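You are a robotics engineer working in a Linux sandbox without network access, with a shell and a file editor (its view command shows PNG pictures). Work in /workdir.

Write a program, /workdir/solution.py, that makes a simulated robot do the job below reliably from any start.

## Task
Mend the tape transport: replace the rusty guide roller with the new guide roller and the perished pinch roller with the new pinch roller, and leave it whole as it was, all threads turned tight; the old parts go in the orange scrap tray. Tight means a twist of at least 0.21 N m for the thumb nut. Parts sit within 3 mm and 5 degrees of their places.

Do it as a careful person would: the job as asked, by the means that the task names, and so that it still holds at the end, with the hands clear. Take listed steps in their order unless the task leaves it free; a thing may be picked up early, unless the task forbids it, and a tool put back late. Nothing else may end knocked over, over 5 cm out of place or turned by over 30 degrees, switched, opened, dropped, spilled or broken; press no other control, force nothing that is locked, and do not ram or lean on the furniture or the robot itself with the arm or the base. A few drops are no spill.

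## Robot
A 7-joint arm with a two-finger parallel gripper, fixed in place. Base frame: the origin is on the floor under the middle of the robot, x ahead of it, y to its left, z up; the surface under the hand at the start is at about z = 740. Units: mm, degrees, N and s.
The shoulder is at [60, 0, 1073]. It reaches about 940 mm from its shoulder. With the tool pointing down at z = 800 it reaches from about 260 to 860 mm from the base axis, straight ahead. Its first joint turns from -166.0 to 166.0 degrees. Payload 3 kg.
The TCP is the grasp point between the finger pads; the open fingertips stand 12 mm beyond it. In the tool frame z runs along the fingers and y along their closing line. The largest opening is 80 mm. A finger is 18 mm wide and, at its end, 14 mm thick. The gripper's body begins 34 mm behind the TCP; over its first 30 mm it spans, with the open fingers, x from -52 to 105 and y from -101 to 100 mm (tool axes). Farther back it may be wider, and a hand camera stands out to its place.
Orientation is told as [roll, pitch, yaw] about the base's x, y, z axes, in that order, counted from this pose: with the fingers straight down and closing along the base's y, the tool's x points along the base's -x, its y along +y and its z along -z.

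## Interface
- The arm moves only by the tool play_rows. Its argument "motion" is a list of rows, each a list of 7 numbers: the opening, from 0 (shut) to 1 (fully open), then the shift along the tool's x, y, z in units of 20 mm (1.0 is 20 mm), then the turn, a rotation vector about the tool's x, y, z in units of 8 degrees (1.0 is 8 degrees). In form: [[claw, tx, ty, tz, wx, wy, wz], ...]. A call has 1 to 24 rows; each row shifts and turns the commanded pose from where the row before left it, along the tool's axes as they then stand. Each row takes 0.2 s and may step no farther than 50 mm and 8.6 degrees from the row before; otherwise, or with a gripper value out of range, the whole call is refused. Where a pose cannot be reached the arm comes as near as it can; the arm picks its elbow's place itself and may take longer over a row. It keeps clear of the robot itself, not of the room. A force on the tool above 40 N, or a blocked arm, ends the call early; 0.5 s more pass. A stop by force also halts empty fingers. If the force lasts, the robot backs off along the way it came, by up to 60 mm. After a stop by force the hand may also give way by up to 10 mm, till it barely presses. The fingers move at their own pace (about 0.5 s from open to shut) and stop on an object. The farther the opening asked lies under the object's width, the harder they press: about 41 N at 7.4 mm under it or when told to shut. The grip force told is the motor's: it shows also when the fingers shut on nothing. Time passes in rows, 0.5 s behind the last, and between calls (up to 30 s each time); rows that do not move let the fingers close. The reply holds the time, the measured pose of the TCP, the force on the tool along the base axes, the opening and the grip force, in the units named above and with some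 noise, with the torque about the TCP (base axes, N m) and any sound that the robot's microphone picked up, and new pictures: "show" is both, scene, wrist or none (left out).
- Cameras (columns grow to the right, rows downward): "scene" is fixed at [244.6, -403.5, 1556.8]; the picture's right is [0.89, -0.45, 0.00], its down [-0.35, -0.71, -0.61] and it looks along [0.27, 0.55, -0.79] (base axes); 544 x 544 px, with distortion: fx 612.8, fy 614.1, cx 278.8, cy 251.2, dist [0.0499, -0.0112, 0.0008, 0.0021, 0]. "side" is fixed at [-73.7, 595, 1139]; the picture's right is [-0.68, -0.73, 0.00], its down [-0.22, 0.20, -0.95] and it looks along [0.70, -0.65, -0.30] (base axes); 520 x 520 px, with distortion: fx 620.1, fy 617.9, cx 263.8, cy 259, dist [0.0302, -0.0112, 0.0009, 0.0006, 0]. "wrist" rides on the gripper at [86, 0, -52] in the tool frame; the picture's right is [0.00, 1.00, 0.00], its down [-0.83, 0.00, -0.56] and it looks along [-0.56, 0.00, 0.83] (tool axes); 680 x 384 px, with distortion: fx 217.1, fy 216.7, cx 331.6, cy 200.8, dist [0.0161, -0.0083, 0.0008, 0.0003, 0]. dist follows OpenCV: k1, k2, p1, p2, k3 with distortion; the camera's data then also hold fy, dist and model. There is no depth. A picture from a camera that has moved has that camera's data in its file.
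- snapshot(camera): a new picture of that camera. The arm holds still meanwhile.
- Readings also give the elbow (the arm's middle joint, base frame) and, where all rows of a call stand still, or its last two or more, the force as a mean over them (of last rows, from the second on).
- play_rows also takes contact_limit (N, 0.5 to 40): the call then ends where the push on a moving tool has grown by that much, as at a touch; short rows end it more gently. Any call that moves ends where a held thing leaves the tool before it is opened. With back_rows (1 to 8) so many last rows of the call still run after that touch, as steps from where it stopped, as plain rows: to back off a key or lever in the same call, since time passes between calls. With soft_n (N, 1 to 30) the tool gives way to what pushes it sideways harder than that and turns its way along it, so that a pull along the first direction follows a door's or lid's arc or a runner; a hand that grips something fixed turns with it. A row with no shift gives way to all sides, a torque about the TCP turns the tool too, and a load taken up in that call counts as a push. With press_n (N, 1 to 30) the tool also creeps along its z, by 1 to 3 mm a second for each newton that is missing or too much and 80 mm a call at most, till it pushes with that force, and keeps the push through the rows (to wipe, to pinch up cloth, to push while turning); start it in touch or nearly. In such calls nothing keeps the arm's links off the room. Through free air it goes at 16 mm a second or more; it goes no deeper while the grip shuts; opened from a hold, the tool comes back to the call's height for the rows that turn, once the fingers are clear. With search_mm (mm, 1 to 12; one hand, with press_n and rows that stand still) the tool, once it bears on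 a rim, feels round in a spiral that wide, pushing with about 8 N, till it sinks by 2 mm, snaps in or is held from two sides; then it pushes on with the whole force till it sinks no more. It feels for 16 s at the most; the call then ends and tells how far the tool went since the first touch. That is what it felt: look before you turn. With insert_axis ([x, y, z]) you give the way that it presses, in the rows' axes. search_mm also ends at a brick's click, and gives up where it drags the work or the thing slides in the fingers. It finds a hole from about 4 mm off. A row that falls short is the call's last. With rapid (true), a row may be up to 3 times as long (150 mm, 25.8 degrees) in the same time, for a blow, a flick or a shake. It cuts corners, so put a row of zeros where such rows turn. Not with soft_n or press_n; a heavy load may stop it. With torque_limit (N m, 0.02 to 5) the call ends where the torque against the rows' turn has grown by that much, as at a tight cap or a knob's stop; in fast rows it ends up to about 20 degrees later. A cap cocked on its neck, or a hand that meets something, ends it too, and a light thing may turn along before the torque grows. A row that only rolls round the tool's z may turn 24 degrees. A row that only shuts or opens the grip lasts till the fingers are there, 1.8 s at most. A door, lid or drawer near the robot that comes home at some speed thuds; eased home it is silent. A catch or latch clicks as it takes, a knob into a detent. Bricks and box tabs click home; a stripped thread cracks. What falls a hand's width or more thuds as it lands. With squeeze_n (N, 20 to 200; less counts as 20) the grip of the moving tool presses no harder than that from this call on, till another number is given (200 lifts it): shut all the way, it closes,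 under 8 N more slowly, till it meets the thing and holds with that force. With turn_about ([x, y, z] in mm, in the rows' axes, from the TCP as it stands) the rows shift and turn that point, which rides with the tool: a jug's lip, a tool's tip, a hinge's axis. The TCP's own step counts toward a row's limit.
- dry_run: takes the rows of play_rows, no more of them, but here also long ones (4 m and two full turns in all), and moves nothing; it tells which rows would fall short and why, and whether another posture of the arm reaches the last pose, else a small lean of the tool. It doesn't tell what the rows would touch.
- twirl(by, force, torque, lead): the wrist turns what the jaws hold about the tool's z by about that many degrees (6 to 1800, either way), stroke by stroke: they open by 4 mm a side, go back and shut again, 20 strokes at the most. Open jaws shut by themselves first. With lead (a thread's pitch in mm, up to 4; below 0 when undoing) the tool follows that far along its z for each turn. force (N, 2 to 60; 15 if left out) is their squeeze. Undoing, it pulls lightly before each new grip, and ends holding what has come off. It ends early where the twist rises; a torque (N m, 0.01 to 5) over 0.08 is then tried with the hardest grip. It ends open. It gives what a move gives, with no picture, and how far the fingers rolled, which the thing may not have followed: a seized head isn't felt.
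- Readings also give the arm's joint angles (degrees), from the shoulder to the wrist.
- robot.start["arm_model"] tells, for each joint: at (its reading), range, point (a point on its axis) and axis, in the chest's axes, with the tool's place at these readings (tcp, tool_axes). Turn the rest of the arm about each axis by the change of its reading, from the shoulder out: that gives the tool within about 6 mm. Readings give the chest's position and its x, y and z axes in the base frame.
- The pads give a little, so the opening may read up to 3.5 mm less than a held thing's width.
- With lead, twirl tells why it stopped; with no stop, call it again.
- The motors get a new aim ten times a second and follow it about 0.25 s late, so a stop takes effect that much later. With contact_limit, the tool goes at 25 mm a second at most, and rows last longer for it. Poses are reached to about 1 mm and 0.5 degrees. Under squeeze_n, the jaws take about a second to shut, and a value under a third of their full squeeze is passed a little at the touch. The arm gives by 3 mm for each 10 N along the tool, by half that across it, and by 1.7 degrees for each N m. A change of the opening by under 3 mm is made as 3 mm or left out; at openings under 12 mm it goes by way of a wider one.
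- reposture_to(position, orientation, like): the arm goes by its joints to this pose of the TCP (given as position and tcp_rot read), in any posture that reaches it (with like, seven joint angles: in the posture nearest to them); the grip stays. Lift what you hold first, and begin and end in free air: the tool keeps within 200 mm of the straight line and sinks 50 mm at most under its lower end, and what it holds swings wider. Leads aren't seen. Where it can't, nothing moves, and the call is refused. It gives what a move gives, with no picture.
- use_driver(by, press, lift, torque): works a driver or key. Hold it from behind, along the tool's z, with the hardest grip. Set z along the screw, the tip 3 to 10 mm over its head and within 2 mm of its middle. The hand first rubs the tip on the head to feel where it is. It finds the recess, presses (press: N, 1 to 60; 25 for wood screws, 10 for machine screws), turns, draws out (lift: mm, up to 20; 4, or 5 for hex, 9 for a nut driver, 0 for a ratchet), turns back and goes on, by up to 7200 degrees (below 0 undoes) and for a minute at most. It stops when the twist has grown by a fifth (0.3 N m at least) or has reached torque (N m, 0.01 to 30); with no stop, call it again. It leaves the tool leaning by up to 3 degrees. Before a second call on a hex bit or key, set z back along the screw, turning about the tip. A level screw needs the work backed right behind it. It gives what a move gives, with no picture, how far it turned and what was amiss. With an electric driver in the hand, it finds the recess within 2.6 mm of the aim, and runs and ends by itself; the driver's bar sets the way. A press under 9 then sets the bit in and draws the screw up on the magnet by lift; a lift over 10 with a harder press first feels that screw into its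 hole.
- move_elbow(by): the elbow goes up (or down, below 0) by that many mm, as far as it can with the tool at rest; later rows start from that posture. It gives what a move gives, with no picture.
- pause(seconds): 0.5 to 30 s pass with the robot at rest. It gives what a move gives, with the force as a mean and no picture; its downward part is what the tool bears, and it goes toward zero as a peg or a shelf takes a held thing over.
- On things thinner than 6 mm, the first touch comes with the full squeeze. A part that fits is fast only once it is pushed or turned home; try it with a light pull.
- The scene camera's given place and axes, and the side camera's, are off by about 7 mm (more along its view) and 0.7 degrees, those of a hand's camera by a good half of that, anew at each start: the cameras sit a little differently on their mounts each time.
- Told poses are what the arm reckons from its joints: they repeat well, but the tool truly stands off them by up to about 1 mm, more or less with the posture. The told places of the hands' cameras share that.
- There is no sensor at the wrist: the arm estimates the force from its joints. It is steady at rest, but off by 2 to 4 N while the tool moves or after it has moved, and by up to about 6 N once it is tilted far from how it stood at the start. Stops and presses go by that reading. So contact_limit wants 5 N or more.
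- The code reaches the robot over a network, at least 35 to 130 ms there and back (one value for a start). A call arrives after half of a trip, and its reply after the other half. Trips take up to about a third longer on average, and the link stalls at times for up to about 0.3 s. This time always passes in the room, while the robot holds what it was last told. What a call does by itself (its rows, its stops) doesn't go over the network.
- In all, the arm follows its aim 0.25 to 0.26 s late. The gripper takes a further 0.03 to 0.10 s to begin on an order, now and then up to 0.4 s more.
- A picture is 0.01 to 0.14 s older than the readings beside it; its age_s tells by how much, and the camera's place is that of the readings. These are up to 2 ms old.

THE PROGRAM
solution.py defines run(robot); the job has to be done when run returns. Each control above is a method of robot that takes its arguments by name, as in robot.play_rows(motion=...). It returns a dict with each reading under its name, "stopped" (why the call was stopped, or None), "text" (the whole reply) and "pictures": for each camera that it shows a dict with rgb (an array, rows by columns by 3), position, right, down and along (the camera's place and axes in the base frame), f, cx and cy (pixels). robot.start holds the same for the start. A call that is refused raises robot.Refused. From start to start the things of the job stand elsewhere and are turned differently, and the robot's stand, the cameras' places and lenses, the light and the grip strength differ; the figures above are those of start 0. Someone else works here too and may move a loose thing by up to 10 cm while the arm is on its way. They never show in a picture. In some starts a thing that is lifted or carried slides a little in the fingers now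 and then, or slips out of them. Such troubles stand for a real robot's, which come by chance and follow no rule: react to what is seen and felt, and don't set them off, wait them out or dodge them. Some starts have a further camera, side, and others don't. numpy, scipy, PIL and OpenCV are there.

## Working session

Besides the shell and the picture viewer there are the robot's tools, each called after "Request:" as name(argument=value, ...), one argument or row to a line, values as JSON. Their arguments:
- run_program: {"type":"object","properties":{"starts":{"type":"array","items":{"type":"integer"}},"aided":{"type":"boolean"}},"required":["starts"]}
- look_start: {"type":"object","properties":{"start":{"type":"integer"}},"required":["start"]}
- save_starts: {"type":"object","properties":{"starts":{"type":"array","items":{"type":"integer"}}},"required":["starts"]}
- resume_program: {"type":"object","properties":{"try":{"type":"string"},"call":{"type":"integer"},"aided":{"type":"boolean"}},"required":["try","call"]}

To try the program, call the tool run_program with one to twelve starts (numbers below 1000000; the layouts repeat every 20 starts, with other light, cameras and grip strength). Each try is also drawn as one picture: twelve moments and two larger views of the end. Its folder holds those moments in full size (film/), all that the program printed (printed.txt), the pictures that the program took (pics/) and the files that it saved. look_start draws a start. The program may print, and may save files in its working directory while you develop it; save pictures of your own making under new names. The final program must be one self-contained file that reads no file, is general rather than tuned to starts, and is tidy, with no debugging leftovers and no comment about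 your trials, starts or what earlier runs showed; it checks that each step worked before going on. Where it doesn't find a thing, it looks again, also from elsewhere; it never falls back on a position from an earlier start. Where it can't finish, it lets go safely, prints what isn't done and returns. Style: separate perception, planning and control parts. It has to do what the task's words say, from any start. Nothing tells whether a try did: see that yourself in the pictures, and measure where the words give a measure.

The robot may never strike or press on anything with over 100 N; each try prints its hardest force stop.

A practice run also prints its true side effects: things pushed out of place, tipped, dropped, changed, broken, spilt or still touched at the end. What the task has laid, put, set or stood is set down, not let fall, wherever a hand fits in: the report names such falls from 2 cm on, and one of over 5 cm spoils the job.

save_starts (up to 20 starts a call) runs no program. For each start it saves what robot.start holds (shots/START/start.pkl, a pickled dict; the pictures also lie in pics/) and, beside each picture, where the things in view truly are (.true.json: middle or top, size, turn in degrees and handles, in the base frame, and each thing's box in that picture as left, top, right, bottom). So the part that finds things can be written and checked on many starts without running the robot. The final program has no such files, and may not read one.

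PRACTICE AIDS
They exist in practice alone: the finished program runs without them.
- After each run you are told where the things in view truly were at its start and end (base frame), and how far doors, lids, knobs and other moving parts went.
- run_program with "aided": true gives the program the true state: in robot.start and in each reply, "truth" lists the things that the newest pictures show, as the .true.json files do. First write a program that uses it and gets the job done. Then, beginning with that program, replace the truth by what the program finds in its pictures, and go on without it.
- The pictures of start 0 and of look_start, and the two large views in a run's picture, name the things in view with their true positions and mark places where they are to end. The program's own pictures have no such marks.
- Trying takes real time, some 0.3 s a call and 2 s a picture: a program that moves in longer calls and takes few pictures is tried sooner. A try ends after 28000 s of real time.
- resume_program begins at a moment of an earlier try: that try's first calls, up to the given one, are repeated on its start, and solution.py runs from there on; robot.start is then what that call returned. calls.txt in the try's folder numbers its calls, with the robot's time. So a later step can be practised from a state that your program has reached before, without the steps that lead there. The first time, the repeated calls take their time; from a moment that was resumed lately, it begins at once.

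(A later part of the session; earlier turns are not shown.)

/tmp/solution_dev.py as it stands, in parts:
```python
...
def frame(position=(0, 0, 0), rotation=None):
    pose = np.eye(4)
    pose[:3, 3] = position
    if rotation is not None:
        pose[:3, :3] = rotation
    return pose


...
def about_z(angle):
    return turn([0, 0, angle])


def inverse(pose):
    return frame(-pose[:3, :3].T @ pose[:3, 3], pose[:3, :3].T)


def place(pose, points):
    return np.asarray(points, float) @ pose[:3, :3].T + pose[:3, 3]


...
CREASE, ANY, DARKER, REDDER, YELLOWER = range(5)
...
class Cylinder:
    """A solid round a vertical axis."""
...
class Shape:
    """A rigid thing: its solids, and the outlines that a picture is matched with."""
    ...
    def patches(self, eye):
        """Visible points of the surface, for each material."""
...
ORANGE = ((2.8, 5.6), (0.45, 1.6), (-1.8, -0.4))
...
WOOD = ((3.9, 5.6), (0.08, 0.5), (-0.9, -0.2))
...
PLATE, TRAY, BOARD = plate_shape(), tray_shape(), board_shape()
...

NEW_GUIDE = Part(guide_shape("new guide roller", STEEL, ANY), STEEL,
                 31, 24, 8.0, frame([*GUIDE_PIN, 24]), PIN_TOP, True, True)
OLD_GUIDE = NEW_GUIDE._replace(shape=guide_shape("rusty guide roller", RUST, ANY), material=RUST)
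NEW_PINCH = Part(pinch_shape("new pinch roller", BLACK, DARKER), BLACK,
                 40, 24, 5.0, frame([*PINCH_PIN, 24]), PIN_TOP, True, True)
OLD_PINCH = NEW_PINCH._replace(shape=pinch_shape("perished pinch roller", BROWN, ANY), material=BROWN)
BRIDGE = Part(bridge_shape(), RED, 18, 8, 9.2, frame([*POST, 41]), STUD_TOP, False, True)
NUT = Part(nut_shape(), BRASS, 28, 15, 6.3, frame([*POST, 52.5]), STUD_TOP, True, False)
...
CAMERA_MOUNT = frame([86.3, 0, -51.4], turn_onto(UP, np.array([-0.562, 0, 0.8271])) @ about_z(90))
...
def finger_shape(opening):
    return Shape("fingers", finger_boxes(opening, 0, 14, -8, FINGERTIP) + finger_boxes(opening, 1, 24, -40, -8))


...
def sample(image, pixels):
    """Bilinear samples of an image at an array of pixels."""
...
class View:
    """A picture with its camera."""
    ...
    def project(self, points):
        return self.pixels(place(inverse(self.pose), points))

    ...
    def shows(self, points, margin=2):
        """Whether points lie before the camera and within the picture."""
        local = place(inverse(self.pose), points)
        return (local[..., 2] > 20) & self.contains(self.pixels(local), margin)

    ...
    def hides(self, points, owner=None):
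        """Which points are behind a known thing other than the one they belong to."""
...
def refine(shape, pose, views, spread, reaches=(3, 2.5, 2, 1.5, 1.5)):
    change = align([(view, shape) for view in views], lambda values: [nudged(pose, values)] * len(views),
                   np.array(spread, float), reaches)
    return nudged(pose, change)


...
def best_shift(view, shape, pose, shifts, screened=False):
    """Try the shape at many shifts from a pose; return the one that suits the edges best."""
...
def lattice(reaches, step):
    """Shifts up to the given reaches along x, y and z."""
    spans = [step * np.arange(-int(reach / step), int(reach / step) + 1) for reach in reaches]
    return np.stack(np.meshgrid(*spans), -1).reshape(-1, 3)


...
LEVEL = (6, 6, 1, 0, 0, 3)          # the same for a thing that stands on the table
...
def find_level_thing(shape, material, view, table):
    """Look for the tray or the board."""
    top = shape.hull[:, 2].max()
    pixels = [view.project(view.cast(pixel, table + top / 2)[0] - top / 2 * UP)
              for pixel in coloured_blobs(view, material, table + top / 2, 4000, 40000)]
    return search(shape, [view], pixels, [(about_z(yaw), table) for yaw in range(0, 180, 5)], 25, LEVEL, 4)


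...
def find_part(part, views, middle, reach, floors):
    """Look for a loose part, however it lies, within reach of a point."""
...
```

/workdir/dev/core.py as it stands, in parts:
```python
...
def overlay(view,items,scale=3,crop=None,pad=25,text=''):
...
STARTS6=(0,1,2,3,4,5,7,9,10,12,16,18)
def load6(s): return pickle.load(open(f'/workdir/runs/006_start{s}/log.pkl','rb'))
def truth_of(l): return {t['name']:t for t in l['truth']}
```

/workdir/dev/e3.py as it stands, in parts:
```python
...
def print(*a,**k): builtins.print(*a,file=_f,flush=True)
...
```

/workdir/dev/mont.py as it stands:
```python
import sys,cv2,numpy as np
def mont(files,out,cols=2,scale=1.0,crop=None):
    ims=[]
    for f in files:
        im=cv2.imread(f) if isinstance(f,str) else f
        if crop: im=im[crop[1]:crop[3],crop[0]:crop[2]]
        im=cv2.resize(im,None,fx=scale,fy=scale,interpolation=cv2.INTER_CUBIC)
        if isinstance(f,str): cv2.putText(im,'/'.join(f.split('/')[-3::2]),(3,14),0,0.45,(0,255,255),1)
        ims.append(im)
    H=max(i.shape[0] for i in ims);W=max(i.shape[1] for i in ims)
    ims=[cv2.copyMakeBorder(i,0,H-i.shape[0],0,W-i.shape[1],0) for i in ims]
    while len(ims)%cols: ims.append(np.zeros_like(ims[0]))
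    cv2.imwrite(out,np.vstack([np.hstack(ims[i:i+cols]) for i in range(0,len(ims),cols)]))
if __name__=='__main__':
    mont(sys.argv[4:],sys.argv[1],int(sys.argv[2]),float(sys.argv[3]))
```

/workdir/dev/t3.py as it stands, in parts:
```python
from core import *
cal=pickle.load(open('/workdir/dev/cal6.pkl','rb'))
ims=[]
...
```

View /workdir/pics/m.png

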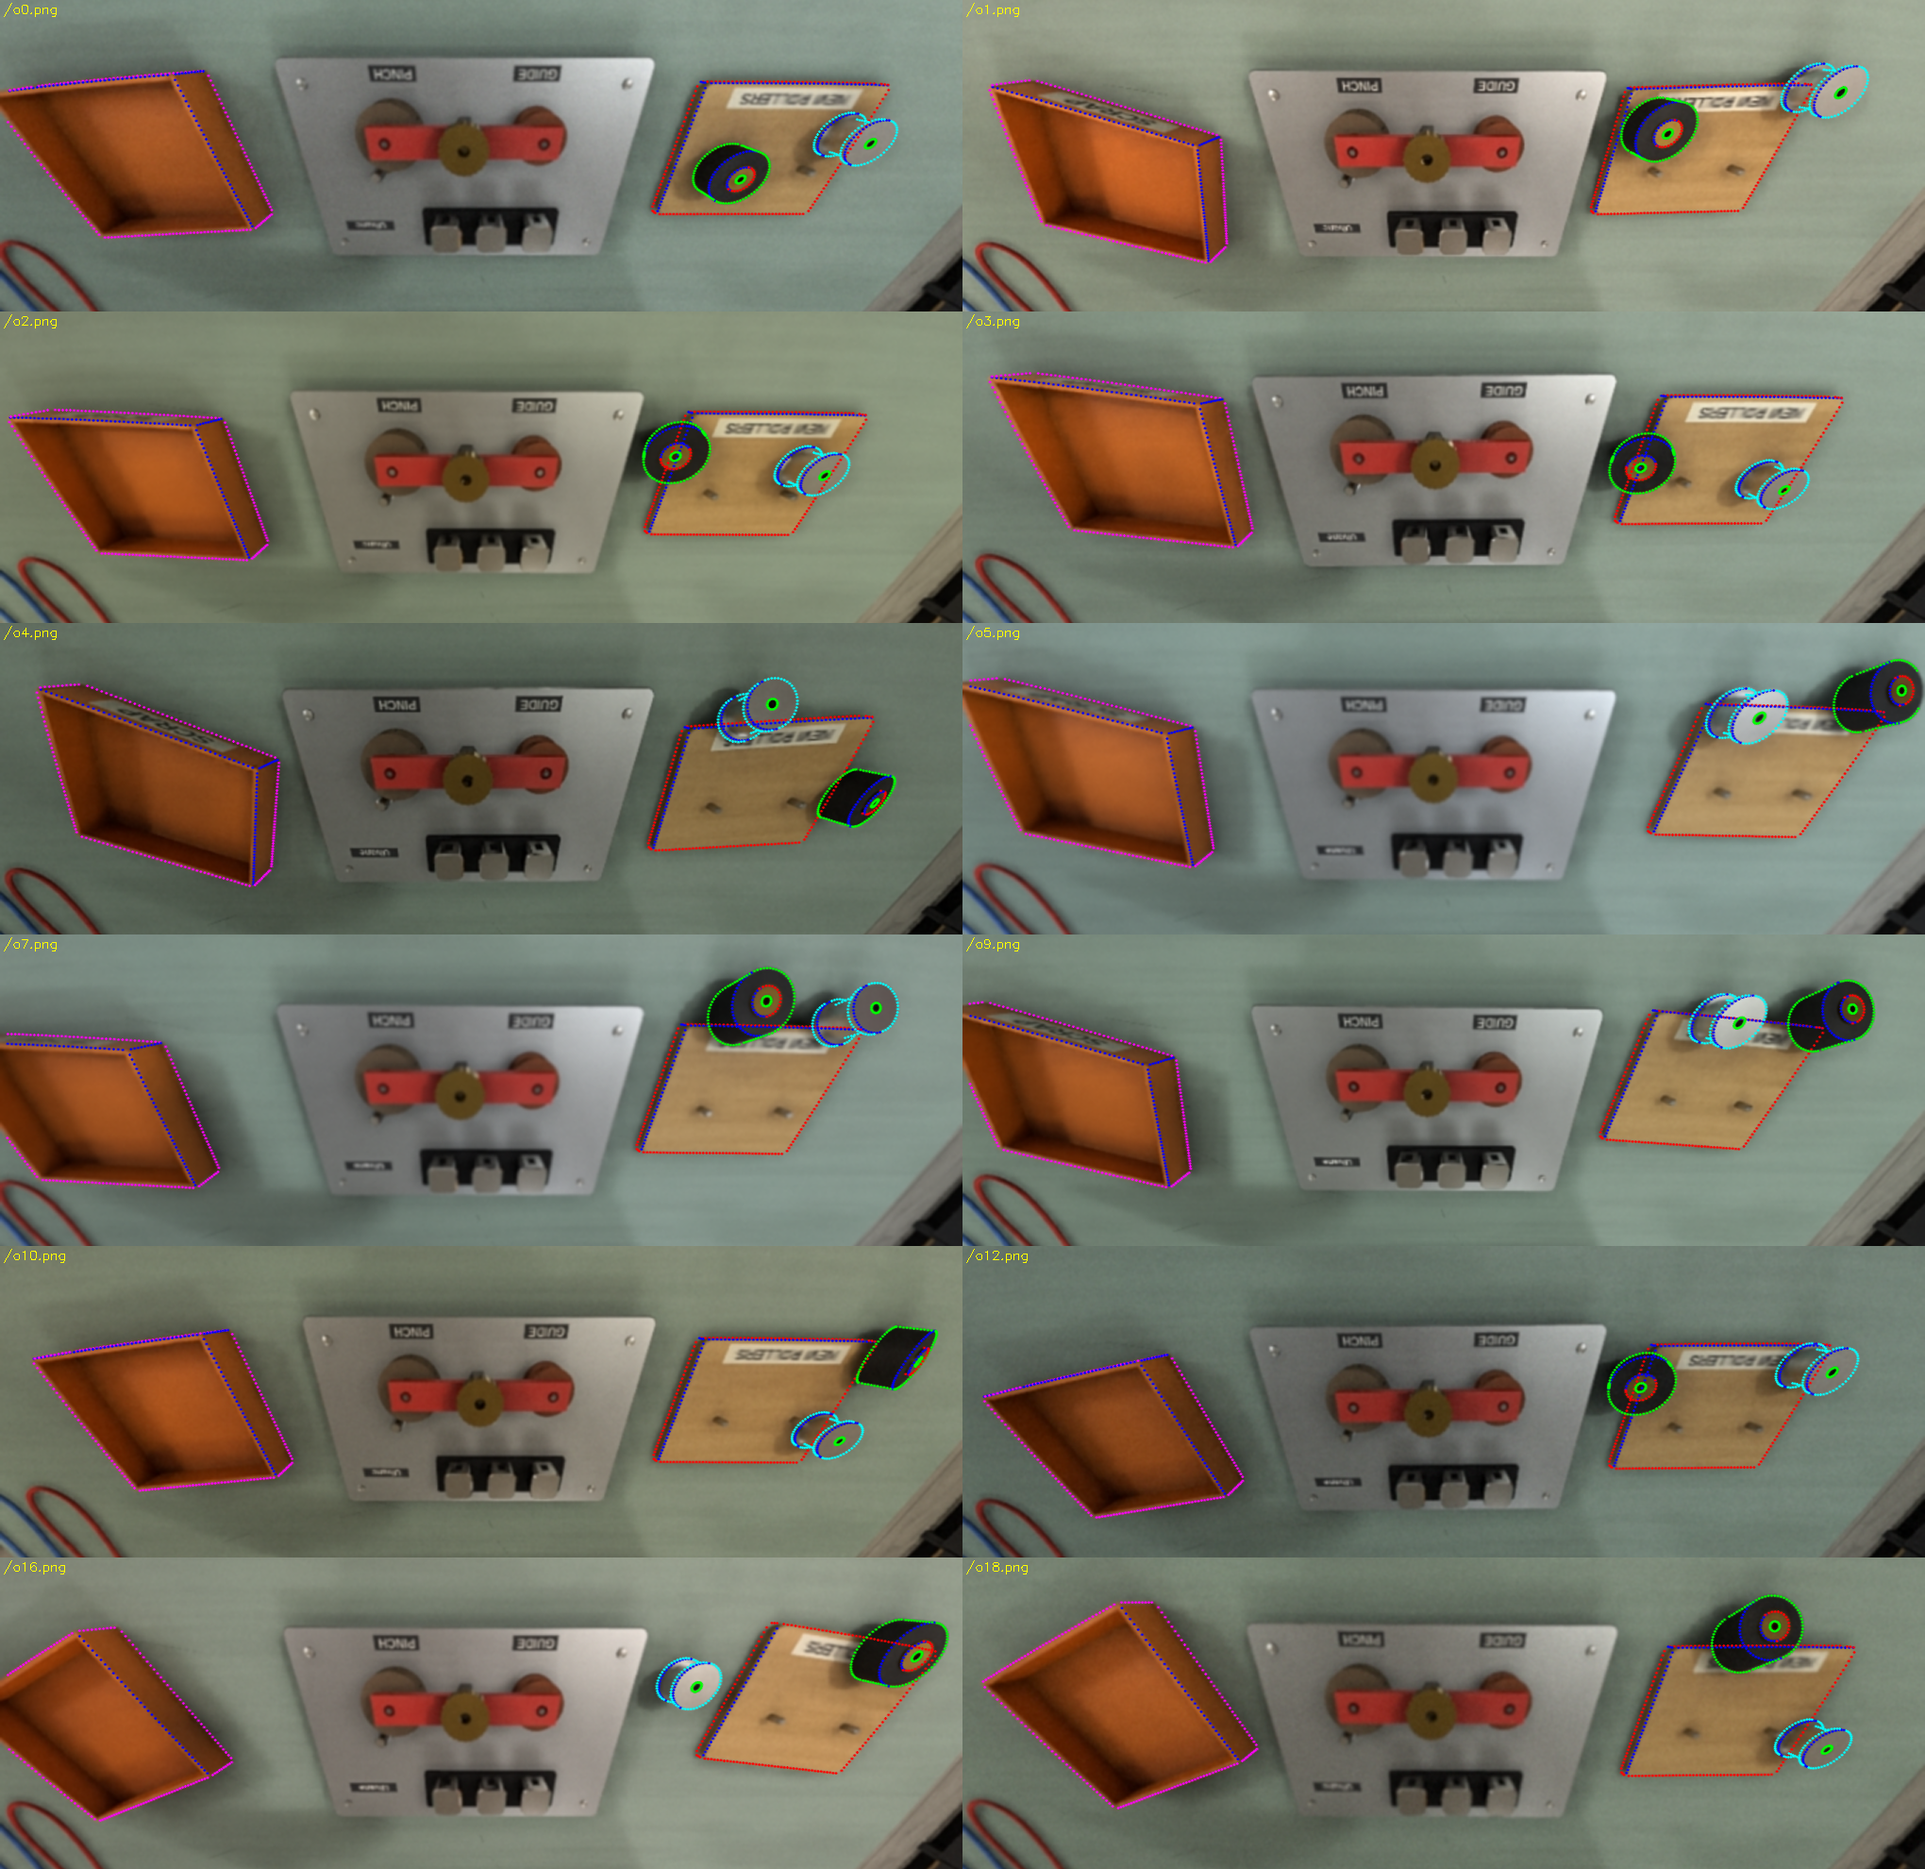

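```bash
cd /workdir/dev && export OMP_NUM_THREADS=1 && cat > t4.py <<'E'
from core import *
cal=pickle.load(open('/workdir/dev/cal6.pkl','rb'))
S={}
def add(n,v,shape,pose,which=None):
    for k,(m,pts) in enumerate(shape.patches(place(inverse(pose),v.eye))):
        pts=place(pose,pts); pts=pts[v.shows(pts)&~v.hides(pts,shape)]
        if len(pts): S.setdefault(f'{n}{k}',[]).append(sample(v.colours,v.project(pts)))
pegs=[];caps=[];ims=[]
for s in STARTS6:
    L=load6(s); C,P=cal[s]; T={}
    for l in L: T.update(truth_of(l))
    V=[View(l['pic'],C) for l in L]
    for v in V: v.in_front=[(finger_shape(80),v.told@inverse(CAMERA_MOUNT),1.5)]+[(p.shape,P@p.seat,1) for p in (NUT,BRIDGE,OLD_GUIDE,OLD_PINCH)]
    for v in V[:5]:
        for p in (NUT,BRIDGE,OLD_GUIDE,OLD_PINCH): add(p.name,v,p.shape,P@p.seat)
    g=find_level_thing(TRAY,ORANGE,V[0],740); add('tray',V[0],TRAY,g.pose)
    b=find_level_thing(BOARD,WOOD,V[0],740); b=refine(BOARD,b.pose,V[5:],LEVEL); add('board',V[5],BOARD,b)
    if b[:3,1]@P[:3,1]<0: b=b@frame(rotation=about_z(180))
    for part,k,i in ((NEW_GUIDE,'guide roller',7),(NEW_PINCH,'pinch roller',5)):
        g=find_part(part,V[i:i+2],np.array(T[k]['centre']),25,[744])
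        for v in V[i:i+2]: add(k,v,part.shape,g.pose)
    peg=Shape('peg',[Cylinder(3,9,21)])
    for x in (-32,32):
        g=best_shift(V[5],peg,b@frame([x,15,0]),lattice((12,12,0),.5),True); p=refine(peg,g.pose,V[5:],(2,2,.5,0,0,0)); pegs.append((inverse(b)@p)[:3,3])
    cap=Shape('c',[Cylinder(4,4,39),Cylinder(7,0,3,cue=YELLOWER)])
    g=best_shift(V[4],cap,P@frame([60,-12,0]),lattice((6,6,0),.5),True); p=refine(cap,g.pose,V[2:5],(2,2,.5,0,0,0)); caps.append((inverse(P)@p)[:3,3])
    if s in (0,3): ims+=[overlay(V[4],[(cap,p)],5,'auto'),overlay(V[3],[(cap,p)],5,'auto')]
print(np.median(pegs[::2],0),np.median(pegs[1::2],0),np.median(caps,0),np.std(caps,0))
for n,c in S.items():
    c=np.concatenate(c); print(n.ljust(24),len(c),*[np.percentile(c[:,k],[2,15,50,85,98]) for k in range(3)])
mont(ims,'../pics/m.png',4)
E
python t4.py
```

```text
[-34.43  10.7    0.08] [30.14 10.16  0.  ] [58.26 -9.72  0.09] [0.38 0.46 0.12]
thumb nut0               2122 [3.47 3.91 4.29 4.89 5.3 ] [0.06 0.19 0.25 0.32 1.22] [-1.   -0.86 -0.77 -0.66 -0.43]
roller bridge0           2011 [3.54 3.76 4.17 4.46 4.63] [0.71 0.82 1.01 1.14 1.25] [-0.37 -0.24 -0.15 -0.09 -0.04]
rusty guide roller0      263 [3.85 3.98 4.1  4.22 4.32] [0.46 0.49 0.53 0.58 0.65] [-0.47 -0.42 -0.36 -0.3  -0.25]
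rusty guide roller1      230 [3.17 3.4  3.86 4.05 4.24] [0.44 0.46 0.5  0.55 0.58] [-0.51 -0.44 -0.37 -0.28 -0.21]
perished pinch roller0   1232 [3.44 3.77 4.07 4.25 4.38] [0.13 0.15 0.19 0.24 0.31] [-0.36 -0.31 -0.25 -0.2  -0.17]
rusty guide roller2      142 [2.97 3.24 3.7  3.84 4.09] [0.45 0.48 0.52 0.57 0.61] [-0.57 -0.49 -0.41 -0.31 -0.23]
tray0                    1176 [2.89 3.33 3.79 4.45 4.64] [0.29 0.43 0.72 0.9  1.04] [-1.58 -1.36 -0.84 -0.46 -0.32]
tray1                    731 [3.9  4.19 4.46 4.67 4.78] [-0.01  0.19  0.53  0.61  0.66] [-0.91 -0.78 -0.62 -0.27 -0.14]
tray2                    1009 [2.82 3.3  3.64 4.5  4.71] [0.35 0.46 0.81 0.91 1.02] [-1.71 -1.54 -1.27 -0.49 -0.33]
tray3                    1112 [3.76 3.93 4.14 4.45 4.65] [0.51 0.54 0.59 0.63 0.66] [-1.   -0.9  -0.78 -0.69 -0.6 ]
tray4                    3021 [3.33 3.87 4.2  4.46 4.59] [0.26 0.53 0.65 0.71 0.79] [-1.14 -0.98 -0.84 -0.64 -0.32]
board0                   3163 [3.72 4.42 4.73 4.93 5.24] [-0.    0.08  0.21  0.26  0.29] [-0.53 -0.48 -0.41 -0.17 -0.03]
guide roller0            768 [4.45 4.6  4.9  5.5  5.56] [-0.02 -0.    0.02  0.06  0.09] [-0.16 -0.11 -0.06 -0.01  0.02]
guide roller1            132 [4.11 4.2  4.39 5.11 5.35] [-0.06 -0.02  0.03  0.12  0.2 ] [-0.34 -0.2  -0.1  -0.03  0.01]
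guide roller2            59 [4.18 4.29 4.42 5.04 5.52] [-0.08 -0.04  0.09  0.16  0.19] [-0.34 -0.26 -0.14 -0.04 -0.  ]
pinch roller0            1123 [3.2  3.49 3.71 3.92 4.05] [-0.03 -0.01  0.03  0.09  0.18] [-0.38 -0.15 -0.07 -0.01  0.03]
pinch roller1            576 [4.06 4.21 4.39 4.69 5.3 ] [0.08 0.22 0.25 0.3  0.34] [-0.91 -0.85 -0.77 -0.69 -0.53]
```

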